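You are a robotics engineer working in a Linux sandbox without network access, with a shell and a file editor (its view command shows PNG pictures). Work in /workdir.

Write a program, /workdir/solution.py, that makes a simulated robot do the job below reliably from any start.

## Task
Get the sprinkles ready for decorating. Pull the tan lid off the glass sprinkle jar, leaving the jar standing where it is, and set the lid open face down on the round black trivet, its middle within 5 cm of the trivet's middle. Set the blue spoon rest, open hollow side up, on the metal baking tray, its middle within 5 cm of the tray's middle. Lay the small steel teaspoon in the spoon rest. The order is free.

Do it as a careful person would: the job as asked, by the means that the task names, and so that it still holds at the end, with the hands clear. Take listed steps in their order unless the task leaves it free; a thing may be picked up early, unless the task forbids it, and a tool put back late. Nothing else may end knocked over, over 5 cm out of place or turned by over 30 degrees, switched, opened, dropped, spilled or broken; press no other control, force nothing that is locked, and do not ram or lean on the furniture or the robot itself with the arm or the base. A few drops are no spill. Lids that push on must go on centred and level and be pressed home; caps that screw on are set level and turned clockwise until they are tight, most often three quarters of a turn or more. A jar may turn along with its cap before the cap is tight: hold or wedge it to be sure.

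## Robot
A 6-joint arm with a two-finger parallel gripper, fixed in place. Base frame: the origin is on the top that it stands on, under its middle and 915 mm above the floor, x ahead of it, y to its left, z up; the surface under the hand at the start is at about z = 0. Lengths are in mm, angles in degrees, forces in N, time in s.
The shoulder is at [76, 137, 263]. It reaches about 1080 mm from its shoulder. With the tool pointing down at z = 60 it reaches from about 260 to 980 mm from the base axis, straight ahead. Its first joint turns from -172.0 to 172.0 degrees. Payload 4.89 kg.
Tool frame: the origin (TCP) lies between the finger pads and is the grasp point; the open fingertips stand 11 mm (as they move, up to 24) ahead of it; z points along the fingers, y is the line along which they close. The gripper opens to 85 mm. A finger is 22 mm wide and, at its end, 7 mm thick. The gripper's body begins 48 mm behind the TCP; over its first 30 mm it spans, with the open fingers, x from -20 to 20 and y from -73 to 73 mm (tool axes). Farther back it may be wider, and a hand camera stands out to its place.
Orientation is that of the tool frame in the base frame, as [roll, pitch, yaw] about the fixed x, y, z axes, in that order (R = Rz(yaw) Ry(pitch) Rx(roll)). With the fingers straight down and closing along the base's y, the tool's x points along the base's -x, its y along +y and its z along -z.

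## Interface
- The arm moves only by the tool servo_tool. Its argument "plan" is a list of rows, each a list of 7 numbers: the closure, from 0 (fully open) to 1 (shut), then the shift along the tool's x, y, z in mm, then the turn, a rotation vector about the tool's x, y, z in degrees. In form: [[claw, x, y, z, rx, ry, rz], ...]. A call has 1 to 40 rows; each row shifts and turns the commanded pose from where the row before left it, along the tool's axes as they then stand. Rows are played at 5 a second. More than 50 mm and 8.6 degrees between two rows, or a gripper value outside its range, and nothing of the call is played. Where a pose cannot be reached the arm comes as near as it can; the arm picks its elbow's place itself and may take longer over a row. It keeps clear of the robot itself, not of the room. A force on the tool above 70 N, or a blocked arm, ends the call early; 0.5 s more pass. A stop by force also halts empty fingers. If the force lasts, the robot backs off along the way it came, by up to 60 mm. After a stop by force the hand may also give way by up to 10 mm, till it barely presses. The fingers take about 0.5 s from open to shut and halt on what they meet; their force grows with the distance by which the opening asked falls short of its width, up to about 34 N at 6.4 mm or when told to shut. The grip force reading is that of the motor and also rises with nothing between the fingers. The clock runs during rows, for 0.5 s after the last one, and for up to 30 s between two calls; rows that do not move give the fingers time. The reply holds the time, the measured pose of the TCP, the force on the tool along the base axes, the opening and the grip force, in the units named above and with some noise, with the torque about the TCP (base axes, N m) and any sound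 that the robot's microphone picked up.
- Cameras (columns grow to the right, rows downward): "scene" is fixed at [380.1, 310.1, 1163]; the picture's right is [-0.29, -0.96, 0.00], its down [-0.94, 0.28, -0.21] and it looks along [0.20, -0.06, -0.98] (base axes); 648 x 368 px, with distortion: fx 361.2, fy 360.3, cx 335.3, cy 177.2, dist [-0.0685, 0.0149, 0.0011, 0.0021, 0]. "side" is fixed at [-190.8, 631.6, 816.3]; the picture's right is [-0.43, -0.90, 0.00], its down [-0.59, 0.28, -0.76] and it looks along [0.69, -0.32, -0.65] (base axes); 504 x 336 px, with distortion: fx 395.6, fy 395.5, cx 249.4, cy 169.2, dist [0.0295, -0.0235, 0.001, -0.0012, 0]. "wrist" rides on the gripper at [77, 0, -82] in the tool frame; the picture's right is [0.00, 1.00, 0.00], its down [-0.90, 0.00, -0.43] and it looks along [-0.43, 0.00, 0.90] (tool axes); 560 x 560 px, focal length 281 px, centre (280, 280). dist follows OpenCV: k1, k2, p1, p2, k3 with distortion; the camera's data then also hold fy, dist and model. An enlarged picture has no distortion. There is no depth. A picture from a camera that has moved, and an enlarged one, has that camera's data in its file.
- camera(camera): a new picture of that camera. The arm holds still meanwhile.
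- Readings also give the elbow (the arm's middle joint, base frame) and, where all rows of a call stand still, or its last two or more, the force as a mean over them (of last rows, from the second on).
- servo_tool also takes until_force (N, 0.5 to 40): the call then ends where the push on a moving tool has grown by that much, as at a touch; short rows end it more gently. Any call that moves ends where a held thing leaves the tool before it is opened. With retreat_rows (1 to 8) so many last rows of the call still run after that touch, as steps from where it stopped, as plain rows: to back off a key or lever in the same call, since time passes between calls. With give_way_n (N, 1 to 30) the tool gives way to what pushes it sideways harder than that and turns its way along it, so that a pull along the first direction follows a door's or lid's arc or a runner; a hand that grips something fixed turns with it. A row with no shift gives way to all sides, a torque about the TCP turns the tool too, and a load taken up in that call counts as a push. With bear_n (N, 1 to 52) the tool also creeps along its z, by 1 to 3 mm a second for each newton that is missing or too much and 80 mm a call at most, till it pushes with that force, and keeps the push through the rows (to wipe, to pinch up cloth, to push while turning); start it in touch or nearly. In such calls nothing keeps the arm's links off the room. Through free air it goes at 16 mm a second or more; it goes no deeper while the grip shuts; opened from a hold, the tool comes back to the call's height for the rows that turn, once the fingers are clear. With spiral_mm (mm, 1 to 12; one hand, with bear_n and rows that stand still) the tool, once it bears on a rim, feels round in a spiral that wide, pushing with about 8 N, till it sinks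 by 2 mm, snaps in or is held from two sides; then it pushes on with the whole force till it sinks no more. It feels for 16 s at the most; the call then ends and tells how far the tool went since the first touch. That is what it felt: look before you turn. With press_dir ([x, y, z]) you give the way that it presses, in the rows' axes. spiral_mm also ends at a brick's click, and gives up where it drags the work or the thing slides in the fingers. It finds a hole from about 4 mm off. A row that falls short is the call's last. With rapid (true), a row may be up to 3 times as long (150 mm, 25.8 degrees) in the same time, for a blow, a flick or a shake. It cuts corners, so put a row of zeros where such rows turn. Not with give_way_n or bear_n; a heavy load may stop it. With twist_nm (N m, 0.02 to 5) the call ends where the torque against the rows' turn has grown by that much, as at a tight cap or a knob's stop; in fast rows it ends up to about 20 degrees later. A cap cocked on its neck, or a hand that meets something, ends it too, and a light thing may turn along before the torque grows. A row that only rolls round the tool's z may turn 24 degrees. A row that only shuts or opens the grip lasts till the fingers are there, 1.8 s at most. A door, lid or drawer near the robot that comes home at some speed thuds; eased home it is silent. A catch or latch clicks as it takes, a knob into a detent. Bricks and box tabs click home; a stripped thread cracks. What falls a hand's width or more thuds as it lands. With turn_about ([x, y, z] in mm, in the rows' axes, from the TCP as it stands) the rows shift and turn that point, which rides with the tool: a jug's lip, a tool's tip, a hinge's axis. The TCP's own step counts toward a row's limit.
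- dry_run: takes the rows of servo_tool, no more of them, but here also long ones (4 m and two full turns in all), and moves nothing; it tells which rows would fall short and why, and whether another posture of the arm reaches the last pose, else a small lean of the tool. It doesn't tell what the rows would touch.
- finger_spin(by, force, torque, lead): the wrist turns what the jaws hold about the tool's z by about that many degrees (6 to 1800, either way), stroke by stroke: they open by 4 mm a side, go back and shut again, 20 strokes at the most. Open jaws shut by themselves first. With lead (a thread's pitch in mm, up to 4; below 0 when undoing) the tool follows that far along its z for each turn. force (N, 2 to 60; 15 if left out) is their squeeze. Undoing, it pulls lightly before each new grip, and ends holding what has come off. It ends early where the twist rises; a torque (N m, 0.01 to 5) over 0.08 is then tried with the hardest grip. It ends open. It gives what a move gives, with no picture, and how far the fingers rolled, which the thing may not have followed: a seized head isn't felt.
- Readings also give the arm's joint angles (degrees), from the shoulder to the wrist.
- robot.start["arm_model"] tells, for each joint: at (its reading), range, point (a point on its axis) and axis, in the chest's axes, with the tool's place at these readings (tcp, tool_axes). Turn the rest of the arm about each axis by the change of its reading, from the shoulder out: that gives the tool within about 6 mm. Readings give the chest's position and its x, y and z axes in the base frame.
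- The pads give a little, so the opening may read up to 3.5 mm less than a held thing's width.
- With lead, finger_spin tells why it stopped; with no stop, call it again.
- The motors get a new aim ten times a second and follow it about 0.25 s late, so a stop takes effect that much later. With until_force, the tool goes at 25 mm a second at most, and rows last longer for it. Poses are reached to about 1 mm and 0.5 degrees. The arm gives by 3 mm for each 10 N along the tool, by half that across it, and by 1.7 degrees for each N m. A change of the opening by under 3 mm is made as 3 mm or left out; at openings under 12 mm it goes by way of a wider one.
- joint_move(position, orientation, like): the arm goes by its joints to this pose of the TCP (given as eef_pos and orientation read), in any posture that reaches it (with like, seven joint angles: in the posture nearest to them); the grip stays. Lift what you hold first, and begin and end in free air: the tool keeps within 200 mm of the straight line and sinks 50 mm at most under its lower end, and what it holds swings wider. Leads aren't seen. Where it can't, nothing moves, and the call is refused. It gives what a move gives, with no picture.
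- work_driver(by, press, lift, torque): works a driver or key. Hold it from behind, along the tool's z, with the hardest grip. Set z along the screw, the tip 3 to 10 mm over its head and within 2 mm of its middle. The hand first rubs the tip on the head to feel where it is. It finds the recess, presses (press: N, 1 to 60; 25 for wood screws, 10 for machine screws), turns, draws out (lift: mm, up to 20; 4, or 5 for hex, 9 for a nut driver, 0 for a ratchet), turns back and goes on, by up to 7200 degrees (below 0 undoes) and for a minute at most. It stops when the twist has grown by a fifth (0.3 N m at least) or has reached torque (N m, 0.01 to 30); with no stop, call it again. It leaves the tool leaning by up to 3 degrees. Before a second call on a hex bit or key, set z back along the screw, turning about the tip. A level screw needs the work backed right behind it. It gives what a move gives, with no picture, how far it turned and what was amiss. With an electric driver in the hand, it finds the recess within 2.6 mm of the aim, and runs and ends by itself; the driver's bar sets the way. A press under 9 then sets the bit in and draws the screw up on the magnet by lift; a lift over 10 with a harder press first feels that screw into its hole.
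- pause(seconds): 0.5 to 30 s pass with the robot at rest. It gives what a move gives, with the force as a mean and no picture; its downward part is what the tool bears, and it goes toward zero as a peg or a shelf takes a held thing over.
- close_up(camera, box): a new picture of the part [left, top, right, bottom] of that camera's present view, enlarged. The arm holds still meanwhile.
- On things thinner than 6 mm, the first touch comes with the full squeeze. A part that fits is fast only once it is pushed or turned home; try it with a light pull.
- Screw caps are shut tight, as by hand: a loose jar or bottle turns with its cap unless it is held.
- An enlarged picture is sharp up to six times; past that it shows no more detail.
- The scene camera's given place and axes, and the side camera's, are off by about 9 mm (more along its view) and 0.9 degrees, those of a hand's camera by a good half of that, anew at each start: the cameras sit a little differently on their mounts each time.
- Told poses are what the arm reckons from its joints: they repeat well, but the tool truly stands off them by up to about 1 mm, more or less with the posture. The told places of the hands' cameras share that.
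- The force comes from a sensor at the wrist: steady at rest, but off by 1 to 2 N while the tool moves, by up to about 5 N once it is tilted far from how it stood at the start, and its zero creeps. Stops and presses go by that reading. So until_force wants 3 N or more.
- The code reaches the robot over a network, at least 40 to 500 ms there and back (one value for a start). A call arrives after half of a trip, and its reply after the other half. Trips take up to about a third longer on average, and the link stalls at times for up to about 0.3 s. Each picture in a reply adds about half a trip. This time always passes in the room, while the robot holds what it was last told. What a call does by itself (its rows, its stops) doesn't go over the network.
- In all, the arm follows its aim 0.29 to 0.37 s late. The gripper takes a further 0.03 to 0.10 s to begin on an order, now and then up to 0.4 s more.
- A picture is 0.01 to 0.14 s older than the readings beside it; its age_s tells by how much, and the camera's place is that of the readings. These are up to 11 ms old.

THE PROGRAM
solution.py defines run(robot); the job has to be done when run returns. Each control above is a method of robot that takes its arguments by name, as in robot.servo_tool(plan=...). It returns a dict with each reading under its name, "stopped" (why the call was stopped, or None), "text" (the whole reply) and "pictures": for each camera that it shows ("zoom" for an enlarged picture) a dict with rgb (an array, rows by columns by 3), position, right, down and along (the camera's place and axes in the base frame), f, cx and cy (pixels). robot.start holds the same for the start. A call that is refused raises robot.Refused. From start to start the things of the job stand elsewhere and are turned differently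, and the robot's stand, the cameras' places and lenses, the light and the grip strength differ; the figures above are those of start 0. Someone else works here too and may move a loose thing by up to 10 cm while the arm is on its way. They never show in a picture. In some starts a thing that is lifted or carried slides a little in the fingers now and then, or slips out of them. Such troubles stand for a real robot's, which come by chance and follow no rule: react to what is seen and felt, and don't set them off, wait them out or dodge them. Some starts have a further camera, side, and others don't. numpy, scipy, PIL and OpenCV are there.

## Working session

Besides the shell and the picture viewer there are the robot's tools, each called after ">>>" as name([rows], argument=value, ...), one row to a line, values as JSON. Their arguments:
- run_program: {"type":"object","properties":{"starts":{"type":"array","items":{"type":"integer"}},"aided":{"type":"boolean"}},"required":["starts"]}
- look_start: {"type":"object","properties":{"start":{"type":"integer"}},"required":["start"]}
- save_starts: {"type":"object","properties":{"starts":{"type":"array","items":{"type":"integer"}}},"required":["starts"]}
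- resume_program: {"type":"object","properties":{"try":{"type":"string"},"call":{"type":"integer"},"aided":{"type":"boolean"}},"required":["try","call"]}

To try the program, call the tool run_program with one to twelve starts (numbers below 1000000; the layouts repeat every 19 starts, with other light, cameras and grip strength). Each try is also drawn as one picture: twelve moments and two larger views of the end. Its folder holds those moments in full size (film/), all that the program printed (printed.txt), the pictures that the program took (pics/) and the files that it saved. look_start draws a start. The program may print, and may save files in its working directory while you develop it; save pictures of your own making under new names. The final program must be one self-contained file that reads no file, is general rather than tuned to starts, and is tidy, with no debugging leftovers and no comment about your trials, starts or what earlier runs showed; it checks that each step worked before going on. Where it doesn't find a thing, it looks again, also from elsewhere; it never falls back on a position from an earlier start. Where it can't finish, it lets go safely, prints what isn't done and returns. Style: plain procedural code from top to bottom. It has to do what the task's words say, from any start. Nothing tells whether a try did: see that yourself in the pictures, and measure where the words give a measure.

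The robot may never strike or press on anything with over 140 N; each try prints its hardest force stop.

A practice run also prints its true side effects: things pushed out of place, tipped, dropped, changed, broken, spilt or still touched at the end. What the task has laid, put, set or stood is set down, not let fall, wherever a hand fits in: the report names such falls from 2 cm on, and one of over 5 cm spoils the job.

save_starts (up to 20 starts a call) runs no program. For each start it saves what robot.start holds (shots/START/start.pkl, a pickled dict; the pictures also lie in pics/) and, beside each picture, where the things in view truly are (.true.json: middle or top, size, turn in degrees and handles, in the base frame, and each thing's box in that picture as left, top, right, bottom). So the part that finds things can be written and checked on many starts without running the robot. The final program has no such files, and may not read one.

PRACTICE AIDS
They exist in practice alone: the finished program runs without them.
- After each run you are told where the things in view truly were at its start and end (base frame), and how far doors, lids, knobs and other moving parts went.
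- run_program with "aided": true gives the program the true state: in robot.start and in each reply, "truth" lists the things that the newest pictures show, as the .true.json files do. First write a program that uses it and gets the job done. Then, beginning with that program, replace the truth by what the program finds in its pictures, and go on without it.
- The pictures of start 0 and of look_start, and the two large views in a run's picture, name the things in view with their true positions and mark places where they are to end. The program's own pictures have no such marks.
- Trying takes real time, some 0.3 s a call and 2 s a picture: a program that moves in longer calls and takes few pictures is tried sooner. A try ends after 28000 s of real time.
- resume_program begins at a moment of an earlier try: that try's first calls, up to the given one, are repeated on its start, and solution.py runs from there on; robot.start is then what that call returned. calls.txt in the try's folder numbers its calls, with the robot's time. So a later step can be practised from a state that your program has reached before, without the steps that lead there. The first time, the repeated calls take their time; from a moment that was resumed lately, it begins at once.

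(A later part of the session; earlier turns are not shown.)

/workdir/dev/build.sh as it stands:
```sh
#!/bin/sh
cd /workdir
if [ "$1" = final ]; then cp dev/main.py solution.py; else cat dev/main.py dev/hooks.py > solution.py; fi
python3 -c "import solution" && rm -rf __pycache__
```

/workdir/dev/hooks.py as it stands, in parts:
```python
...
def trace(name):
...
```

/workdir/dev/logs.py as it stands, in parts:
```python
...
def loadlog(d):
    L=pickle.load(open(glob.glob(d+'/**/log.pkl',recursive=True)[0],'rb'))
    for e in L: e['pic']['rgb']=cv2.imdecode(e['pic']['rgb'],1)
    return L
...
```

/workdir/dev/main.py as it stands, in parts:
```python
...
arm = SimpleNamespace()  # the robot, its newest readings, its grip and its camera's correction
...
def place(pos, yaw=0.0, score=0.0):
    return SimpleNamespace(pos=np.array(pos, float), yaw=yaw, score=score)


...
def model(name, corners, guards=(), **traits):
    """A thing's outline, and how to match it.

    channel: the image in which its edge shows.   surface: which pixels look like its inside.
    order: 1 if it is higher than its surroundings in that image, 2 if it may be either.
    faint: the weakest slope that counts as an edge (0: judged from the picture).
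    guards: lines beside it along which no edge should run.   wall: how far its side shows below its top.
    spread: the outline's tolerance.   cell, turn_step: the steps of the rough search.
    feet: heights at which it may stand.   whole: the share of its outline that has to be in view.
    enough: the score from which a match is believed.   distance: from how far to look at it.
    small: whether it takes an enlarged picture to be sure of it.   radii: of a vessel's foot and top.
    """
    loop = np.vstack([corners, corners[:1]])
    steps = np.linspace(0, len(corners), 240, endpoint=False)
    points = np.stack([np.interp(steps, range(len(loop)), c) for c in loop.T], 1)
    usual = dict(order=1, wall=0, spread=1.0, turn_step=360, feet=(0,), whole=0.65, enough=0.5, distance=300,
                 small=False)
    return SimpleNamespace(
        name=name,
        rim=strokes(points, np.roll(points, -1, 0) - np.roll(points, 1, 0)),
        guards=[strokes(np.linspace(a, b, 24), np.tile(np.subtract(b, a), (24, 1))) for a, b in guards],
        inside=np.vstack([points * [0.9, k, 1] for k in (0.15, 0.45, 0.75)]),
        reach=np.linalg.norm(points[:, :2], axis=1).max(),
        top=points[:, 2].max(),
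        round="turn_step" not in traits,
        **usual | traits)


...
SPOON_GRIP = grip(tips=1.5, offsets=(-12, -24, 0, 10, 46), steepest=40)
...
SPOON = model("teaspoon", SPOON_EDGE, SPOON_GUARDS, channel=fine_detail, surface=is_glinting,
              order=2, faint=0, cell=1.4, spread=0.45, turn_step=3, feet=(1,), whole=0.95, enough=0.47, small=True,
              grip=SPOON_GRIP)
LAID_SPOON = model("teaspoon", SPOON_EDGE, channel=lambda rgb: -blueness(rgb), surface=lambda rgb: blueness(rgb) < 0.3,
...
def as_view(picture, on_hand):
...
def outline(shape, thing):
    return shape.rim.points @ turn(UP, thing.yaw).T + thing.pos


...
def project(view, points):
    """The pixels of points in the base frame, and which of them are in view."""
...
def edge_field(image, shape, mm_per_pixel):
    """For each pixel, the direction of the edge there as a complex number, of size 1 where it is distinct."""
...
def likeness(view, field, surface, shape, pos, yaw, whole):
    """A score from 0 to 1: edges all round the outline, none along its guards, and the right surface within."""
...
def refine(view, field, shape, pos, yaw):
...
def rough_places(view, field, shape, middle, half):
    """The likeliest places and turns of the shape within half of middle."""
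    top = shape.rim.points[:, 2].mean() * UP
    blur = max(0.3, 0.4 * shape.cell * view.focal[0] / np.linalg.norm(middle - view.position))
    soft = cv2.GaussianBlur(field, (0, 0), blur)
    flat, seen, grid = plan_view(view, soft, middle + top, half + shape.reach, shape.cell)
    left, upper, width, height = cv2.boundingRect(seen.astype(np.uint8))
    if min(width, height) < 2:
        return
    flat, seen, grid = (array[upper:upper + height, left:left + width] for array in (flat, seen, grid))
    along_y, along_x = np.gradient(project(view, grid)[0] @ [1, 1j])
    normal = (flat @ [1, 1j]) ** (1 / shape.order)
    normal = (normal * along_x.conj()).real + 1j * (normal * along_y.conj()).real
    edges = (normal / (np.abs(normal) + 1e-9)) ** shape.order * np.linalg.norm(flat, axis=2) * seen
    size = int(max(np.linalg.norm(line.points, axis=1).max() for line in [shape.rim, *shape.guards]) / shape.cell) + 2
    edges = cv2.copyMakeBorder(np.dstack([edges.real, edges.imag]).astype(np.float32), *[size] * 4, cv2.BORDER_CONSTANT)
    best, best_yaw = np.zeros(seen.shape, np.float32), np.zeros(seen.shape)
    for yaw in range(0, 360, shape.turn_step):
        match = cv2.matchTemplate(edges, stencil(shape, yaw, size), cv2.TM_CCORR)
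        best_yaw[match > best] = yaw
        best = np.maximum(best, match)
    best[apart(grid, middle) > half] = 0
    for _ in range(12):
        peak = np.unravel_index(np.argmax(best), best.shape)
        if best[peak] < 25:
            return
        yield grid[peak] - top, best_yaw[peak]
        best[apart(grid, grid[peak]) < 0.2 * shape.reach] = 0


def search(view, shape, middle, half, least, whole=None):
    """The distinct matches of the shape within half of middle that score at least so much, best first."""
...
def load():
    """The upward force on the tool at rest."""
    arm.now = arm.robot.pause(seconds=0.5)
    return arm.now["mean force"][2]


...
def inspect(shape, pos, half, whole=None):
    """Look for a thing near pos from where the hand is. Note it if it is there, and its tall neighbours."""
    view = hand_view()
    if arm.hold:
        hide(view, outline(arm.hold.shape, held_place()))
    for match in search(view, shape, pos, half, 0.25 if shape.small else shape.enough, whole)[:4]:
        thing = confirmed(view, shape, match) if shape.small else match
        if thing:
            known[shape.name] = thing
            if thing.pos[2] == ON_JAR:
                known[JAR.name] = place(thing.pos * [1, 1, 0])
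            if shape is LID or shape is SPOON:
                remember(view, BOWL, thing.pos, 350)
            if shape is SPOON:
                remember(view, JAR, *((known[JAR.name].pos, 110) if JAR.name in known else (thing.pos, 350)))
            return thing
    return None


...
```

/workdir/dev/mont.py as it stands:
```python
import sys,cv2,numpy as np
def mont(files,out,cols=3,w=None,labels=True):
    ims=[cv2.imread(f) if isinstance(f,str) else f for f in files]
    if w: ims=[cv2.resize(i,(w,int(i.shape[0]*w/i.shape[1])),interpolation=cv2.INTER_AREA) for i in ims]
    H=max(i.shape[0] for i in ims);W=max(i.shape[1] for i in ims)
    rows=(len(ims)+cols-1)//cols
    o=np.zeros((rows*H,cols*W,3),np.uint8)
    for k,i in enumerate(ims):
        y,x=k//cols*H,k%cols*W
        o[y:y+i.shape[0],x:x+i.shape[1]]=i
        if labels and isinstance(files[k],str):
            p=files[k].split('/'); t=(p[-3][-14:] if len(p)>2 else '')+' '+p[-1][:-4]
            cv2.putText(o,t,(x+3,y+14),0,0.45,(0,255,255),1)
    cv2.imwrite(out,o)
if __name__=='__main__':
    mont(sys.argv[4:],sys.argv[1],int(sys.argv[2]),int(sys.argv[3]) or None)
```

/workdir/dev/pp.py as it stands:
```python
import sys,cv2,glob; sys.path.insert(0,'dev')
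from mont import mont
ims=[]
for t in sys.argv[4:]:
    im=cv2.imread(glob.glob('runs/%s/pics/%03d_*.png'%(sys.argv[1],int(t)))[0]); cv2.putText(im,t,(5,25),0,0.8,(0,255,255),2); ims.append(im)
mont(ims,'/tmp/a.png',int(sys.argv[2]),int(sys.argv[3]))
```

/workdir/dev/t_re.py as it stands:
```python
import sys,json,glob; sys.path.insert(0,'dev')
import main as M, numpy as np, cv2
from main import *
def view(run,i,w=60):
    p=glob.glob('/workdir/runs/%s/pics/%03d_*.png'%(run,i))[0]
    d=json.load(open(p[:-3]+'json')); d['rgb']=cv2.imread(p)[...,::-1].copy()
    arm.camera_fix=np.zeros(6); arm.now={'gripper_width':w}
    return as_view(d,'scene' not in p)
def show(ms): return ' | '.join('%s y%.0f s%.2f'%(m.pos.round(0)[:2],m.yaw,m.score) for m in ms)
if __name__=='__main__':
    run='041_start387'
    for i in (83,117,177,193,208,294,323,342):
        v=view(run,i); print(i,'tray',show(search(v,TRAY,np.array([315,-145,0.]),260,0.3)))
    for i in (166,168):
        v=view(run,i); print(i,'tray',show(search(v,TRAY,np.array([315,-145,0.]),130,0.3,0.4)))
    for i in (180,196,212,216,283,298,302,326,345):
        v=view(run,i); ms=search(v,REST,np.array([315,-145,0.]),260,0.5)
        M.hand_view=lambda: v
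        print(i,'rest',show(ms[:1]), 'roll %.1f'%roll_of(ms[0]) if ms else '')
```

>>> run_program(starts=[409,410,411,412,413,414,415,416,417,418,419,420], aided=false)

```text
start 409: the program ran to its end; ended at 318 s after 219 calls; force stops 0; side effects: none; picture: runs/045_start409/film.png
truly, at the start (base frame, mm): sprinkle jar middle [935.0, -112.0, 47.0], turned -8.0 degrees; lid middle [935.0, -112.0, 97.0], turned -8.0 degrees; trivet top [249.0, 124.0, 19.0], turned -80.0 degrees; spoon rest middle [400.0, -355.0, 14.0], turned -118.0 degrees; baking sheet top [640.0, -180.0, 4.0], turned 137.0 degrees; teaspoon middle [843.0, 185.0, 7.0], turned 124.0 degrees
truly, at the end (base frame, mm): sprinkle jar middle [934.0, -111.0, 47.0], turned -8.0 degrees; lid middle [246.0, 123.0, 32.0], turned -83.0 degrees; trivet top [249.0, 124.0, 19.0], turned -80.0 degrees; spoon rest middle [634.0, -173.0, 18.0], turned 135.0 degrees; baking sheet top [640.0, -180.0, 4.0], turned 137.0 degrees; teaspoon middle [626.0, -161.0, 22.0], turned 132.0 degrees; baking tray middle [640.0, -180.0, 9.0], turned 137.0 degrees; wafer bowl middle [749.0, 99.0, 34.0], turned 135.0 degrees
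Done.

start 410: the program ran to its end; ended at 336 s after 211 calls; force stops 0; side effects: none; picture: runs/045_start410/film.png
truly, at the start (base frame, mm): sprinkle jar middle [933.0, -127.0, 47.0], turned -30.0 degrees; lid middle [933.0, -127.0, 97.0], turned -30.0 degrees; trivet top [292.0, -111.0, 18.0], turned -112.0 degrees; spoon rest middle [413.0, -457.0, 14.0], turned -173.0 degrees; baking sheet top [640.0, -251.0, 4.0], turned 137.0 degrees; teaspoon middle [868.0, 88.0, 7.0], turned 130.0 degrees; plain pretzel middle [489.0, 210.0, 39.0], turned 150.0 degrees; pretzel bag middle [475.0, 244.0, 49.0]; plain pretzel middle [498.0, 210.0, 35.0], turned 23.0 degrees; plain pretzel middle [505.0, 204.0, 31.0], turned 137.0 degrees; plain pretzel middle [467.0, 233.0, 32.0], turned -147.0 degrees; plain pretzel middle [531.0, 244.0, 40.0], turned -111.0 degrees; plain pretzel middle [513.0, 213.0, 23.0], turned -107.0 degrees; plain pretzel middle [506.0, 204.0, 18.0], turned -8.0 degrees; plain pretzel middle [528.0, 246.0, 34.0], turned -160.0 degrees; plain pretzel middle [527.0, 235.0, 28.0], turned 65.0 degrees
truly, at the end (base frame, mm): sprinkle jar middle [929.0, -127.0, 47.0], turned -30.0 degrees; lid middle [290.0, -110.0, 31.0], turned -125.0 degrees; trivet top [292.0, -111.0, 18.0], turned -112.0 degrees; spoon rest middle [639.0, -245.0, 18.0], turned 136.0 degrees; baking sheet top [640.0, -251.0, 4.0], turned 137.0 degrees; teaspoon middle [637.0, -244.0, 22.0], turned 130.0 degrees; baking tray middle [640.0, -251.0, 9.0], turned 137.0 degrees; wafer bowl middle [750.0, 28.0, 34.0], turned 135.0 degrees; trivet middle [292.0, -111.0, 9.0], turned -112.0 degrees
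Done.

start 411: the program ran to its end; ended at 217 s after 164 calls; force stops 0; side effects: none; picture: runs/045_start411/film.png
truly, at the start (base frame, mm): sprinkle jar middle [865.0, -260.0, 47.0], turned 26.0 degrees; lid middle [865.0, -260.0, 97.0], turned 26.0 degrees; trivet top [384.0, -42.0, 18.0], turned -45.0 degrees; spoon rest middle [374.0, -503.0, 14.0], turned -18.0 degrees; baking sheet top [589.0, -295.0, 4.0], turned 129.0 degrees; teaspoon middle [905.0, 14.0, 7.0], turned 135.0 degrees; baking tray middle [589.0, -295.0, 9.0], turned 129.0 degrees; trivet middle [384.0, -42.0, 9.0], turned -45.0 degrees; wafer bowl middle [750.0, 28.0, 34.0], turned 135.0 degrees
truly, at the end (base frame, mm): sprinkle jar middle [867.0, -261.0, 47.0], turned 27.0 degrees; lid middle [383.0, -41.0, 31.0], turned 26.0 degrees; trivet top [384.0, -42.0, 18.0], turned -45.0 degrees; spoon rest middle [585.0, -285.0, 18.0], turned 127.0 degrees; baking sheet top [589.0, -295.0, 4.0], turned 129.0 degrees; teaspoon middle [578.0, -275.0, 22.0], turned 127.0 degrees; baking tray middle [589.0, -295.0, 9.0], turned 129.0 degrees; trivet middle [384.0, -42.0, 9.0], turned -45.0 degrees; wafer bowl middle [750.0, 28.0, 34.0], turned 135.0 degrees
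Done.

start 412: the program ran to its end; ended at 239 s after 174 calls; force stops 0; side effects: none; picture: runs/045_start412/film.png
truly, at the start (base frame, mm): sprinkle jar middle [706.0, 544.0, 47.0], turned -112.0 degrees; lid middle [706.0, 544.0, 97.0], turned -112.0 degrees; trivet top [194.0, 241.0, 18.0], turned -130.0 degrees; spoon rest middle [452.0, 29.0, 14.0], turned -59.0 degrees; baking sheet top [580.0, 325.0, 4.0], turned -178.0 degrees; teaspoon middle [580.0, 700.0, 7.0], turned 180.0 degrees; baking tray middle [580.0, 325.0, 9.0], turned -178.0 degrees; wafer bowl middle [460.0, 600.0, 34.0], turned 180.0 degrees; trivet middle [194.0, 241.0, 9.0], turned -130.0 degrees
truly, at the end (base frame, mm): sprinkle jar middle [709.0, 545.0, 47.0], turned -114.0 degrees; lid middle [193.0, 239.0, 31.0], turned -10.0 degrees; trivet top [194.0, 241.0, 18.0], turned -130.0 degrees; spoon rest middle [583.0, 328.0, 18.0], turned 1.0 degrees; baking sheet top [580.0, 325.0, 4.0], turned -178.0 degrees; teaspoon middle [597.0, 326.0, 22.0], turned 0.0 degrees; baking tray middle [580.0, 325.0, 9.0], turned -178.0 degrees; wafer bowl middle [460.0, 600.0, 34.0], turned 180.0 degrees
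Done.

start 413: the program ran to its end; ended at 225 s after 153 calls; force stops 0; side effects: none; picture: runs/045_start413/film.png
truly, at the start (base frame, mm): sprinkle jar middle [887.0, -196.0, 47.0], turned -15.0 degrees; lid middle [887.0, -196.0, 97.0], turned -15.0 degrees; trivet top [347.0, -78.0, 18.0], turned 140.0 degrees; spoon rest middle [459.0, -528.0, 14.0], turned -114.0 degrees; baking sheet top [640.0, -251.0, 4.0], turned 137.0 degrees; teaspoon middle [829.0, -86.0, 7.0], turned 26.0 degrees; baking tray middle [640.0, -251.0, 9.0], turned 137.0 degrees; trivet middle [347.0, -78.0, 9.0], turned 140.0 degrees
truly, at the end (base frame, mm): sprinkle jar middle [888.0, -195.0, 47.0], turned -14.0 degrees; lid middle [347.0, -80.0, 31.0], turned -119.0 degrees; trivet top [347.0, -78.0, 18.0], turned 140.0 degrees; spoon rest middle [634.0, -247.0, 18.0], turned 136.0 degrees; baking sheet top [640.0, -251.0, 4.0], turned 137.0 degrees; teaspoon middle [625.0, -236.0, 22.0], turned 139.0 degrees; baking tray middle [640.0, -251.0, 9.0], turned 137.0 degrees; wafer bowl middle [750.0, 28.0, 34.0], turned 135.0 degrees; trivet middle [347.0, -78.0, 9.0], turned 140.0 degrees
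truly, parts that move: first island drawer slides from 0 (shut) to 420 (open) mm: 0 at the start, 0 to 0 on the way, 0 at the end
Done.

start 414: the program ran to its end; ended at 250 s after 186 calls; force stops 0; side effects: none; picture: runs/045_start414/film.png
truly, at the start (base frame, mm): sprinkle jar middle [841.0, -4.0, 47.0], turned -14.0 degrees; lid middle [841.0, -4.0, 97.0], turned -14.0 degrees; trivet top [231.0, 102.0, 18.0], turned 149.0 degrees; spoon rest middle [328.0, -352.0, 14.0], turned -20.0 degrees; baking sheet top [579.0, -194.0, 4.0], turned 152.0 degrees; teaspoon middle [856.0, 112.0, 7.0], turned 140.0 degrees; wafer bowl middle [679.0, 170.0, 34.0], turned 135.0 degrees; trivet middle [231.0, 102.0, 9.0], turned 149.0 degrees; plain pretzel middle [434.0, 345.0, 31.0], turned 137.0 degrees; plain pretzel middle [418.0, 352.0, 39.0], turned 150.0 degrees; plain pretzel middle [427.0, 351.0, 35.0], turned 23.0 degrees
truly, at the end (base frame, mm): sprinkle jar middle [842.0, -3.0, 47.0], turned -14.0 degrees; lid middle [230.0, 101.0, 31.0], turned 65.0 degrees; trivet top [231.0, 102.0, 18.0], turned 149.0 degrees; spoon rest middle [586.0, -194.0, 18.0], turned 151.0 degrees; baking sheet top [579.0, -194.0, 4.0], turned 152.0 degrees; teaspoon middle [574.0, -190.0, 23.0], turned 145.0 degrees; baking tray middle [579.0, -194.0, 9.0], turned 152.0 degrees; wafer bowl middle [679.0, 170.0, 34.0], turned 135.0 degrees
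truly, parts that move: second island drawer slides from 0 (shut) to 420 (open) mm: 0 at the start, 0 to 0 on the way, 0 at the end
Done.

start 415: the program ran to its end; ended at 231 s after 176 calls; force stops 0; side effects: none; picture: runs/045_start415/film.png
truly, at the start (base frame, mm): sprinkle jar middle [969.0, -197.0, 47.0], turned -153.0 degrees; lid middle [969.0, -197.0, 97.0], turned -153.0 degrees; trivet top [419.0, 22.0, 18.0], turned -105.0 degrees; spoon rest middle [318.0, -320.0, 14.0], turned -22.0 degrees; baking sheet top [733.0, -267.0, 4.0], turned 140.0 degrees; teaspoon middle [940.0, 49.0, 7.0], turned 135.0 degrees
truly, at the end (base frame, mm): sprinkle jar middle [969.0, -196.0, 47.0], turned -153.0 degrees; lid middle [418.0, 22.0, 31.0], turned -77.0 degrees; trivet top [419.0, 22.0, 18.0], turned -105.0 degrees; spoon rest middle [738.0, -268.0, 18.0], turned 140.0 degrees; baking sheet top [733.0, -267.0, 4.0], turned 140.0 degrees; teaspoon middle [729.0, -258.0, 22.0], turned 139.0 degrees; baking tray middle [733.0, -267.0, 9.0], turned 140.0 degrees; wafer bowl middle [785.0, 64.0, 34.0], turned 135.0 degrees
Done.

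start 416: the program ran to its end; ended at 315 s after 228 calls; force stops 0; side effects: none; picture: runs/045_start416/film.png
truly, at the start (base frame, mm): sprinkle jar middle [974.0, -202.0, 47.0], turned 27.0 degrees; lid middle [974.0, -202.0, 97.0], turned 27.0 degrees; trivet top [273.0, -59.0, 18.0], turned -115.0 degrees; spoon rest middle [298.0, -409.0, 14.0], turned 90.0 degrees; baking sheet top [596.0, -250.0, 4.0], turned -30.0 degrees; teaspoon middle [905.0, 14.0, 7.0], turned 135.0 degrees
truly, at the end (base frame, mm): sprinkle jar middle [971.0, -204.0, 47.0], turned 28.0 degrees; lid middle [274.0, -60.0, 31.0], turned -123.0 degrees; trivet top [273.0, -59.0, 18.0], turned -115.0 degrees; spoon rest middle [599.0, -247.0, 18.0], turned 152.0 degrees; baking sheet top [596.0, -250.0, 4.0], turned -30.0 degrees; teaspoon middle [588.0, -243.0, 23.0], turned 151.0 degrees; baking tray middle [596.0, -250.0, 9.0], turned -30.0 degrees; wafer bowl middle [750.0, 28.0, 34.0], turned 135.0 degrees; trivet middle [273.0, -59.0, 9.0], turned -115.0 degrees
a move was stopped: stopped in row 4: the held thing left the tool; the commanded pose is now the measured one
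Done.

start 417: the program ran to its end; ended at 228 s after 181 calls; force stops 0; side effects: none; picture: runs/045_start417/film.png
truly, at the start (base frame, mm): sprinkle jar middle [954.0, -190.0, 47.0], turned 57.0 degrees; lid middle [954.0, -190.0, 97.0], turned 57.0 degrees; trivet top [279.0, -91.0, 18.0], turned -74.0 degrees; spoon rest middle [521.0, -432.0, 14.0], turned 138.0 degrees; baking sheet top [640.0, -251.0, 4.0], turned 137.0 degrees; teaspoon middle [830.0, -126.0, 7.0], turned 78.0 degrees; plain pretzel middle [489.0, 210.0, 39.0], turned 150.0 degrees; pretzel bag middle [475.0, 244.0, 49.0]; plain pretzel middle [498.0, 210.0, 35.0], turned 23.0 degrees; plain pretzel middle [505.0, 204.0, 31.0], turned 137.0 degrees; plain pretzel middle [531.0, 244.0, 40.0], turned -111.0 degrees; plain pretzel middle [528.0, 246.0, 34.0], turned -160.0 degrees; plain pretzel middle [513.0, 213.0, 23.0], turned -107.0 degrees; plain pretzel middle [527.0, 235.0, 28.0], turned 65.0 degrees; plain pretzel middle [506.0, 204.0, 18.0], turned -8.0 degrees; plain pretzel middle [467.0, 233.0, 32.0], turned -147.0 degrees
truly, at the end (base frame, mm): sprinkle jar middle [955.0, -194.0, 47.0], turned 58.0 degrees; lid middle [279.0, -90.0, 31.0], turned 177.0 degrees; trivet top [279.0, -91.0, 18.0], turned -74.0 degrees; spoon rest middle [642.0, -241.0, 18.0], turned 137.0 degrees; baking sheet top [640.0, -251.0, 4.0], turned 137.0 degrees; teaspoon middle [636.0, -230.0, 22.0], turned 138.0 degrees; baking tray middle [640.0, -251.0, 9.0], turned 137.0 degrees; wafer bowl middle [750.0, 28.0, 34.0], turned 135.0 degrees
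Done.

start 418: the program ran to its end; ended at 216 s after 156 calls; force stops 0; side effects: none; picture: runs/045_start418/film.png
truly, at the start (base frame, mm): sprinkle jar middle [739.0, 558.0, 47.0], turned 115.0 degrees; lid middle [739.0, 558.0, 97.0], turned 115.0 degrees; trivet top [216.0, 250.0, 18.0], turned -88.0 degrees; spoon rest middle [797.0, -76.0, 14.0], turned -63.0 degrees; baking sheet top [653.0, 315.0, 4.0], turned -176.0 degrees; teaspoon middle [630.0, 650.0, 7.0], turned 180.0 degrees; trivet middle [216.0, 250.0, 9.0], turned -88.0 degrees
truly, at the end (base frame, mm): sprinkle jar middle [740.0, 558.0, 47.0], turned 115.0 degrees; lid middle [214.0, 249.0, 31.0], turned -140.0 degrees; trivet top [216.0, 250.0, 18.0], turned -88.0 degrees; spoon rest middle [657.0, 318.0, 18.0], turned -176.0 degrees; baking sheet top [653.0, 315.0, 4.0], turned -176.0 degrees; teaspoon middle [643.0, 319.0, 22.0], turned -178.0 degrees; baking tray middle [653.0, 315.0, 9.0], turned -176.0 degrees; wafer bowl middle [510.0, 550.0, 34.0], turned 180.0 degrees
Done.

start 419: the program ran to its end; ended at 247 s after 222 calls; force stops 0; side effects: none; picture: runs/045_start419/film.png
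truly, at the start (base frame, mm): sprinkle jar middle [720.0, 57.0, 47.0], turned -87.0 degrees; lid middle [720.0, 57.0, 97.0], turned -87.0 degrees; trivet top [129.0, 234.0, 18.0], turned 102.0 degrees; spoon rest middle [330.0, -287.0, 14.0], turned 101.0 degrees; baking sheet top [440.0, -11.0, 4.0], turned 135.0 degrees; teaspoon middle [759.0, 128.0, 7.0], turned -45.0 degrees; wafer bowl middle [608.0, 240.0, 34.0], turned 135.0 degrees; baking tray middle [440.0, -11.0, 9.0], turned 135.0 degrees; plain pretzel middle [363.0, 416.0, 31.0], turned 137.0 degrees; plain pretzel middle [357.0, 422.0, 35.0], turned 23.0 degrees; plain pretzel middle [347.0, 422.0, 39.0], turned 150.0 degrees; plain pretzel middle [365.0, 416.0, 18.0], turned -8.0 degrees; plain pretzel middle [372.0, 425.0, 23.0], turned -107.0 degrees; plain pretzel middle [362.0, 413.0, 9.0], turned 155.0 degrees; plain pretzel middle [390.0, 456.0, 40.0], turned -111.0 degrees; plain pretzel middle [385.0, 447.0, 28.0], turned 65.0 degrees
truly, at the end (base frame, mm): sprinkle jar middle [720.0, 60.0, 47.0], turned -86.0 degrees; lid middle [129.0, 232.0, 31.0], turned -26.0 degrees; trivet top [129.0, 234.0, 18.0], turned 102.0 degrees; spoon rest middle [439.0, -4.0, 18.0], turned 134.0 degrees; baking sheet top [440.0, -11.0, 4.0], turned 135.0 degrees; teaspoon middle [430.0, 5.0, 22.0], turned 134.0 degrees; baking tray middle [440.0, -11.0, 9.0], turned 135.0 degrees; wafer bowl middle [608.0, 240.0, 34.0], turned 135.0 degrees
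Done.

start 420: the program ran to its end; ended at 793 s after 549 calls; force stops 0; side effects: none; picture: runs/045_start420/film.png
truly, at the start (base frame, mm): sprinkle jar middle [827.0, -89.0, 47.0], turned -167.0 degrees; lid middle [827.0, -89.0, 97.0], turned -167.0 degrees; trivet top [260.0, -86.0, 18.0], turned 128.0 degrees; spoon rest middle [507.0, -555.0, 14.0], turned -72.0 degrees; baking sheet top [640.0, -251.0, 4.0], turned 137.0 degrees; teaspoon middle [905.0, 14.0, 7.0], turned 135.0 degrees; trivet middle [260.0, -86.0, 9.0], turned 128.0 degrees; baking tray middle [640.0, -251.0, 9.0], turned 137.0 degrees
truly, at the end (base frame, mm): sprinkle jar middle [826.0, -83.0, 47.0], turned -168.0 degrees; lid middle [257.0, -85.0, 31.0], turned 143.0 degrees; trivet top [260.0, -86.0, 18.0], turned 128.0 degrees; spoon rest middle [641.0, -249.0, 18.0], turned -44.0 degrees; baking sheet top [640.0, -251.0, 4.0], turned 137.0 degrees; teaspoon middle [645.0, -258.0, 22.0], turned -44.0 degrees; baking tray middle [640.0, -251.0, 9.0], turned 137.0 degrees; wafer bowl middle [750.0, 28.0, 34.0], turned 135.0 degrees
truly, parts that move: parchment box lid turns from 0 (shut) to 150 (open) degrees: -0 at the start, -0 to -0 on the way, -0 at the end; dial turns from 0 (shut) to 355 (open) degrees: 0 at the start, 0 to 0 on the way, 0 at the end
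the teaspoon was not found
a move was stopped: stopped in row 4: the held thing left the tool; the commanded pose is now the measured one
Done.
```

View /workdir/runs/045_start420/film.png

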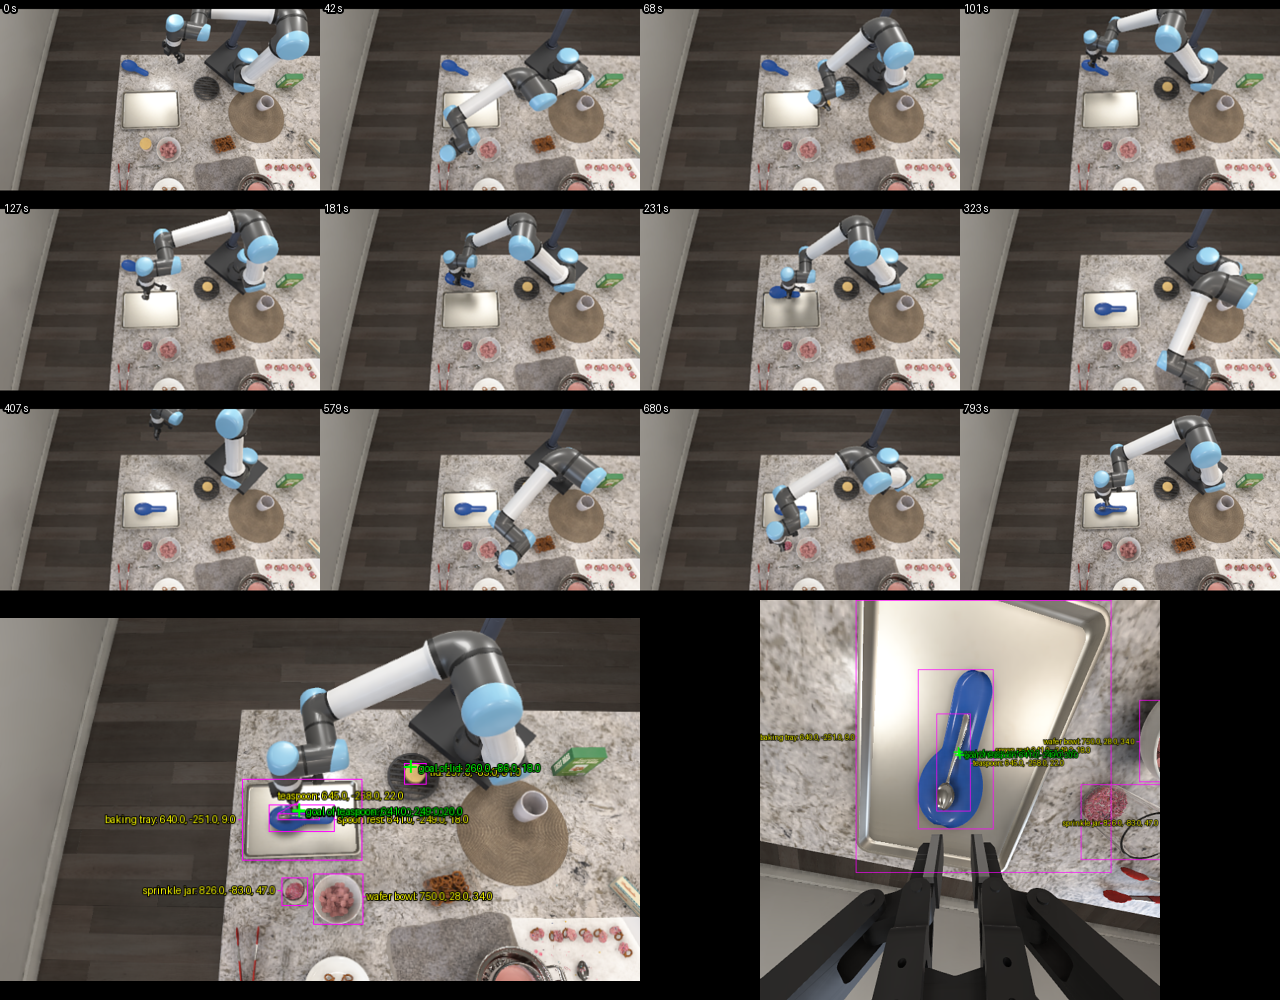

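```bash
cd /workdir; ls runs/045_start420/pics | grep -v json | sed 's/_wrist.png//; s/_zoom.png/z/; s/_scene.png/s/; s/_side.png/d/' | tr '\n' ' '; echo; cat > dev/t_420.py <<'E'
from t_re import *
import os
run='045_start420'; true=np.array([905,14,1.])
for p in sorted(glob.glob('/workdir/runs/%s/pics/*.png'%run)):
    i=int(os.path.basename(p)[:3])
    if i<100 or 'scene' in p or 'side' in p: continue
    v=view(run,i); px,seen=project(v,true+np.array([[0,0,0],[-49,49,0],[49,-49,0.]]))
    if seen.all() and np.linalg.norm(v.position-true)<480:
        print(i,'zoom' if 'zoom' in p else 'wide',v.position.round(0),px[0].round(0),'d%.0f'%np.linalg.norm(v.position-true),show(search(v,SPOON,true,25,0.1)))
E
cd dev; python3 t_420.py
```

```text
000s 000d 000 004 008 011 015 019 027 032 036 045 048 050 053 055 058 067 071 075 078 083 089 092 096 105 109 114 119 122 126 128 138 142 146 151 154 157 167 170 174 179 182 185 188 190 199 202 203 206 207 210 211z 213z 216 217z 218z 221 222z 223z 225z 226z 229 230z 233 237 238z 239z 242 246 247z 248z 249z 250z 253 254z 255z 256z 258z 261 262z 263z 264z 267 268z 270z 271z 272z 275 276z 277z 278z 279z 283 286 287z 288z 289z 290z 294 297 298z 299z 300z 301z 306 309 312 313z 314z 315z 320 321z 342 345 346z 347z 349z 352 353z 354z 355z 356z 359 360z 361z 362z 363z 368 369z 402 407 428 431 432z 433z 468 469z 470z 471z 476 477z 478z 479z 482 483z 484z 485z 486z 491 492z 493z 494z 498 499z 504 507 510 513 514 517 518 521 522z 527 528z 532 542 543 547 548z 549z 550z 551z 555 556z 560 572 580 581 582z 585 588 591 594 595 598 599 600z 
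210 wide [766. -88. 293.] [368. 280.] d339 [910.  11.] y134 s0.27
216 wide [765. -43. 294.] [330. 278.] d329 [921.   2.] y133 s0.28 | [899.  37.] y126 s0.12
521 wide [772. -55. 293.] [399. 229.] d328 [908.   8.] y134 s0.30 | [898.  38.] y315 s0.15
522 zoom [772. -55. 293.] [294. 268.] d328 [909.   8.] y134 s0.58
527 wide [967. -48. 233.] [282. 255.] d248 [902.  22.] y135 s0.45 | [925.   1.] y312 s0.12
528 zoom [967. -48. 233.] [291. 261.] d248 [902.  22.] y135 s0.61 | [927.  -3.] y150 s0.14
532 wide [968. -46. 107.] [285. 347.] d137 [902.  20.] y135 s0.29 | [931.  -8.] y135 s0.21
547 wide [959. -14. 292.] [281. 211.] d297 [905.  18.] y135 s0.30
551 zoom [959. -14. 292.] [293. 277.] d297 [906.  19.] y136 s0.63
555 wide [973. -49. 233.] [284. 261.] d250 [907.  19.] y135 s0.45
556 zoom [973. -49. 233.] [295. 277.] d250 [907.  19.] y135 s0.56
560 wide [971. -50. 107.] [284. 357.] d140 [906.  19.] y136 s0.39
```

```bash
cd /workdir; python3 dev/pp.py 045_start420 4 400 210 211 213 216 217 218 221 521 522 527 547 551; cat > dev/t_420b.py <<'E'
from t_re import *
run='045_start420'
for i,c in ((210,[827,-89,0]),(216,[827,-45,0]),(521,[827,-55,0]),(547,[905,14,0])):
    v=view(run,i); print(i,show(search(v,SPOON,np.array(c,float),260,0.12)))
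for i in (211,213,217,218):
    v=view(run,i); d=v.axes[:,2]; 
    ray=v.axes@np.r_[(np.array(v.rgb.shape[1::-1])/2-v.centre)/v.focal,1]; print(i,(v.position-ray*v.position[2]/ray[2]).round(0))
E
cd dev; python3 t_420b.py
```

```text
210 [ 897. -327.] y51 s0.35 | [873. 157.] y137 s0.34 | [ 838. -248.] y130 s0.23 | [849. -39.] y189 s0.23 | [ 864. -139.] y57 s0.20 | [744. -36.] y345 s0.19 | [ 914. -112.] y189 s0.19
216 [858. 182.] y122 s0.35 | [ 819. -142.] y83 s0.24 | [ 713. -146.] y313 s0.21 | [ 833. -244.] y132 s0.20 | [ 791. -215.] y307 s0.16 | [842. -48.] y327 s0.14
521 [1024. -199.] y52 s0.36 | [908.   8.] y134 s0.30 | [833. -55.] y184 s0.27 | [ 819. -236.] y132 s0.26 | [938. 118.] y345 s0.25 | [ 691. -131.] y312 s0.23 | [ 817. -143.] y84 s0.23 | [974. 121.] y8 s0.20 | [913. -89.] y154 s0.19 | [ 896. -119.] y64 s0.18
547 [745.  76.] y162 s0.30 | [777. 135.] y132 s0.29 | [674. 114.] y326 s0.24 | [994. 151.] y32 s0.23 | [690.  77.] y340 s0.22 | [742. 148.] y150 s0.20 | [711. 182.] y334 s0.16
211 [873. 123.   0.]
213 [ 897. -307.    0.]
217 [1095.  -56.    0.]
218 [858. 159.   0.]
```

View /tmp/a.png

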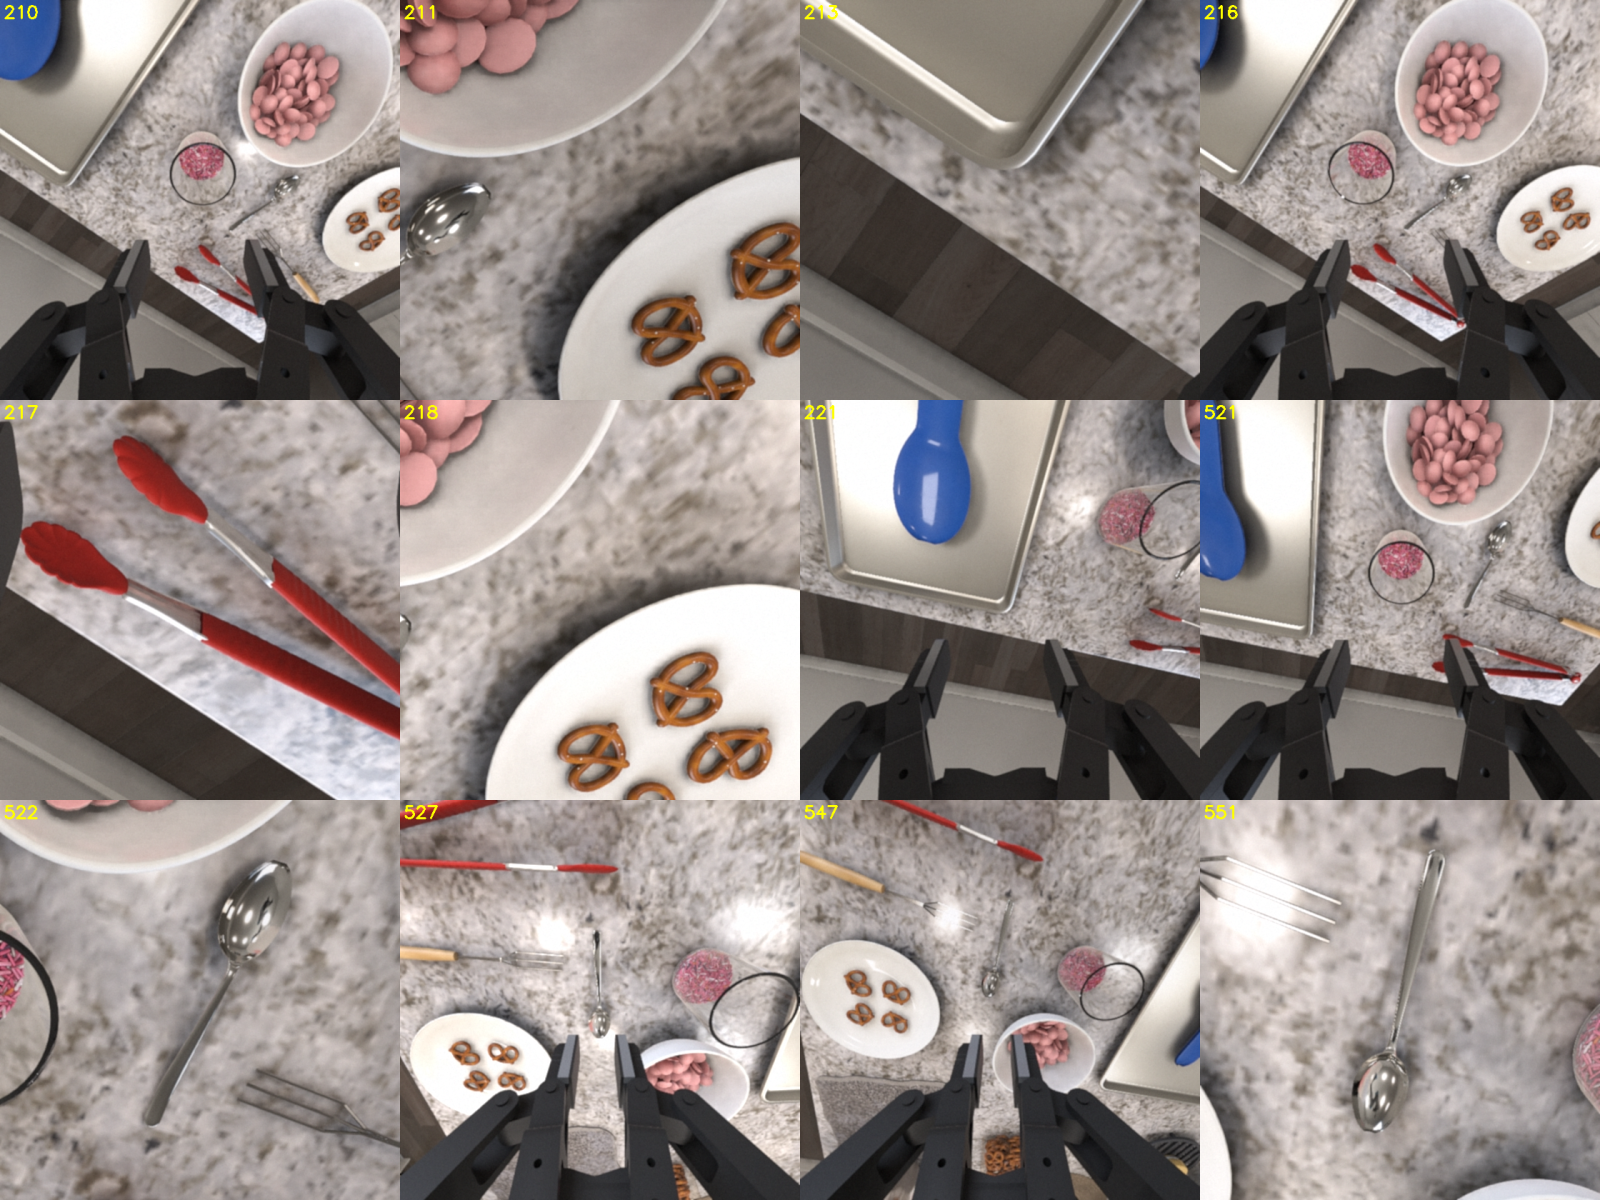

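```bash
cd /workdir; nproc; cat dev/t_tile.py | head -30; cat dev/logs.py; cat > dev/t_wide.py <<'E'
import sys,glob,re,pickle,json,os; sys.path.insert(0,'/workdir/dev')
import numpy as np, cv2
from logs import loadlog
# wide first-look pictures with the spoon's place, as the program later confirmed it
out=[]
for d in sorted(glob.glob('/workdir/runs/0[34]*_start*')):
    if not os.path.exists(d+'/trace.txt') or not os.path.exists(d+'/log.pkl'): continue
    L=open(d+'/trace.txt').read().split('\n'); log=None; pic=None; cur=[]
    for l in L:
        m=re.search(r' PIC (\d+) (\w+)',l)
        if m: pic=(int(m[1]),m[2])
        m=re.search(r'search \(view, teaspoon, \[([-\d.]+), ([-\d.]+), [-\d.]+\], 260\)',l)
        if m and pic[1]=='wrist': cur.append((pic[0],np.array([float(m[1]),float(m[2]),0])))
        m=re.search(r'locate \(teaspoon\) -> \[([-\d.]+), ([-\d.]+), [-\d.]+\] y(-?\d+)',l)
        if m:
            t=np.array([float(m[1]),float(m[2]),1.]); log=log or loadlog(d)
            for i,c in cur:
                if np.hypot(*(c-t)[:2])<250: out.append(dict(name=d[-12:]+':%d'%i,pic=log[i]['pic'],fix=log[i]['fix'],w=log[i]['now']['gripper_width'],c=c,t=t,yaw=float(m[3])))
            cur=[]
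for i,c in ((210,[827,-89,0]),(216,[827,-45,0]),(521,[827,-55,0]),(547,[905,14,0])):
    p=glob.glob('/workdir/runs/045_start420/pics/%03d_*.png'%i)[0]; pic=json.load(open(p[:-3]+'json')); pic['rgb']=cv2.imread(p)[...,::-1].copy()
    out.append(dict(name='420:%d'%i,pic=pic,fix=np.zeros(6),w=60,c=np.array(c,float),t=np.array([906,13,1.]),yaw=135))
pickle.dump(out,open('/workdir/dev/wide.pkl','wb')); print(len(out))
E
python3 dev/t_wide.py
```

```text
2
from t_find import *
for s,e,fix,T in entries(['tile']):
    v=as_view(e['pic'],False);c,yaw=truthpos(T,SPOON)
    if project(v,SPOON.points@turn(UP,yaw).T+c)[1].mean()<1: continue
    t0=time.time();fs=search(v,SPOON,c+[80,50,0],330)
    rank=[i for i,f in enumerate(fs) if np.linalg.norm(f.pos-c)<45]
    print(s,e['tag'],round(np.linalg.norm(c-v.position)/v.focal[0],2),rank[:1],[round(f.score,2) for f in fs[:4]],round(time.time()-t0,1))
import pickle,cv2,glob,numpy as np
def loadlog(d):
    L=pickle.load(open(glob.glob(d+'/**/log.pkl',recursive=True)[0],'rb'))
    for e in L: e['pic']['rgb']=cv2.imdecode(e['pic']['rgb'],1)
    return L
def tr(e,n):
    for t in e['truth']:
        if t['name']==n and ('centre' in t or n=='baking sheet'): return t
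124
```

```bash
cd /workdir; cat > dev/t_wide2.py <<'E'
import sys,pickle,time,types; sys.path.insert(0,'/workdir/dev')
import numpy as np, cv2
src=open('/workdir/dev/main.py').read().replace('for _ in range(12):\n        peak','for _ in range(40):\n        peak')
M=types.ModuleType('M'); exec(src,M.__dict__)
cv2.setNumThreads(1)
D=pickle.load(open('/workdir/dev/wide.pkl','rb')); k=int(sys.argv[1]); R=[]
for e in D[k::2]:
    M.arm.camera_fix=e['fix']; M.arm.now={'gripper_width':e['w']}
    v=M.as_view(e['pic'],True); S=M.SPOON
    if M.project(v,M.outline(S,M.place(e['t'],e['yaw'])))[1].mean()<0.95: continue
    t0=time.process_time()
    surf=S.surface(v.rgb).astype(np.float32); field=M.edge_field(S.channel(v.rgb),S,np.linalg.norm(e['c']-v.position)/v.focal[0])
    rough=list(M.rough_places(v,field,S,np.array([*e['c'][:2],1]),260)); t1=time.process_time(); C=[]
    for r in rough:
        pos,yaw=M.refine(v,field,S,*r); C.append((pos,yaw,M.likeness(v,field,surf,S,pos,yaw,S.whole)))
    R.append((e['name'],e['t'],e['yaw'],C,t1-t0,time.process_time()-t1))
pickle.dump(R,open('/workdir/dev/wide_%d.pkl'%k,'wb'))
E
(python3 dev/t_wide2.py 0 & python3 dev/t_wide2.py 1; wait); python3 - <<'E'
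import pickle,numpy as np
R=sum((pickle.load(open('/workdir/dev/wide_%d.pkl'%k,'rb')) for k in (0,1)),[])
print(len(R),'rough %.1fs refine40 %.1fs'%(np.mean([r[4] for r in R]),np.mean([r[5] for r in R])))
def rank(C,t,least):
    D=[]
    for p,y,s in sorted(C,key=lambda c:-c[2]):
        if s>=least and all(np.hypot(*(p-q)[:2])>30 for q,_ in D): D.append((p,s))
    return next(((i,s) for i,(p,s) in enumerate(D) if np.hypot(*(p-t)[:2])<25),(99,0))
for N in (12,24,40):
    for least,top in ((0.25,4),(0.2,6),(0.15,8)):
        print(N,least,top,sum(rank(r[3][:N],r[1],least)[0]<top for r in R))
for r in R:
    if rank(r[3][:12],r[1],0.25)[0]>=4:
        print(r[0],'rough idx',next((i for i,c in enumerate(r[3]) if np.hypot(*(c[0]-r[1])[:2])<25),None),'of',len(r[3]),'rank,score',rank(r[3],r[1],0.1))
E
```

```text
84 rough 1.8s refine40 0.3s
12 0.25 4 79
12 0.2 6 79
12 0.15 8 79
24 0.25 4 81
24 0.2 6 82
24 0.15 8 82
40 0.25 4 81
40 0.2 6 83
40 0.15 8 83
038_start213:2 rough idx 13 of 40 rank,score (0, 0.33751828261675665)
420:210 rough idx 27 of 40 rank,score (3, 0.2620687618943638)
035_start213:82 rough idx 0 of 40 rank,score (99, 0)
420:216 rough idx 17 of 40 rank,score (4, 0.27198553493188926)
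420:547 rough idx 14 of 40 rank,score (0, 0.2985702499163578)
```

```bash
cd /workdir; cp dev/main.py dev/main_v8.py; python3 - <<'E'
p='dev/main.py'; s=open(p).read()
def rep(a,b,n=1):
    global s
    assert s.count(a)==n,(a,s.count(a))
    s=s.replace(a,b)
rep('''    small: whether it takes an enlarged picture to be sure of it.   radii: of a vessel's foot and top.
''','''    small: whether it takes an enlarged picture to be sure of it.   glimpse: the score that is worth one.
    peaks: how many rough matches to examine.   radii: of a vessel's foot and top.
''')
rep('''                 small=False)
''','''                 small=False, glimpse=0.25, peaks=12)
''')
rep('''enough=0.47, small=True,
              grip=SPOON_GRIP)''','''enough=0.47, small=True,
              glimpse=0.2, peaks=40, grip=SPOON_GRIP)''')
rep('''    for _ in range(12):
        peak =''','''    for _ in range(shape.peaks):
        peak =''')
rep('0.25 if shape.small else shape.enough, whole)[:4]:','shape.glimpse if shape.small else shape.enough, whole)[:6]:')
open(p,'w').write(s)
E
diff dev/main_v8.py dev/main.py; awk 'length>120' dev/main.py | wc -l; dev/build.sh final; cmp dev/main.py solution.py && echo final
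```

```text
150c150,151
<     small: whether it takes an enlarged picture to be sure of it.   radii: of a vessel's foot and top.
---
>     small: whether it takes an enlarged picture to be sure of it.   glimpse: the score that is worth one.
>     peaks: how many rough matches to examine.   radii: of a vessel's foot and top.
156c157
<                  small=False)
---
>                  small=False, glimpse=0.25, peaks=12)
200c201
<               grip=SPOON_GRIP)
---
>               glimpse=0.2, peaks=40, grip=SPOON_GRIP)
408c409
<     for _ in range(12):
---
>     for _ in range(shape.peaks):
620c621
<     for match in search(view, shape, pos, half, 0.25 if shape.small else shape.enough, whole)[:4]:
---
>     for match in search(view, shape, pos, half, shape.glimpse if shape.small else shape.enough, whole)[:6]:
0
final
```

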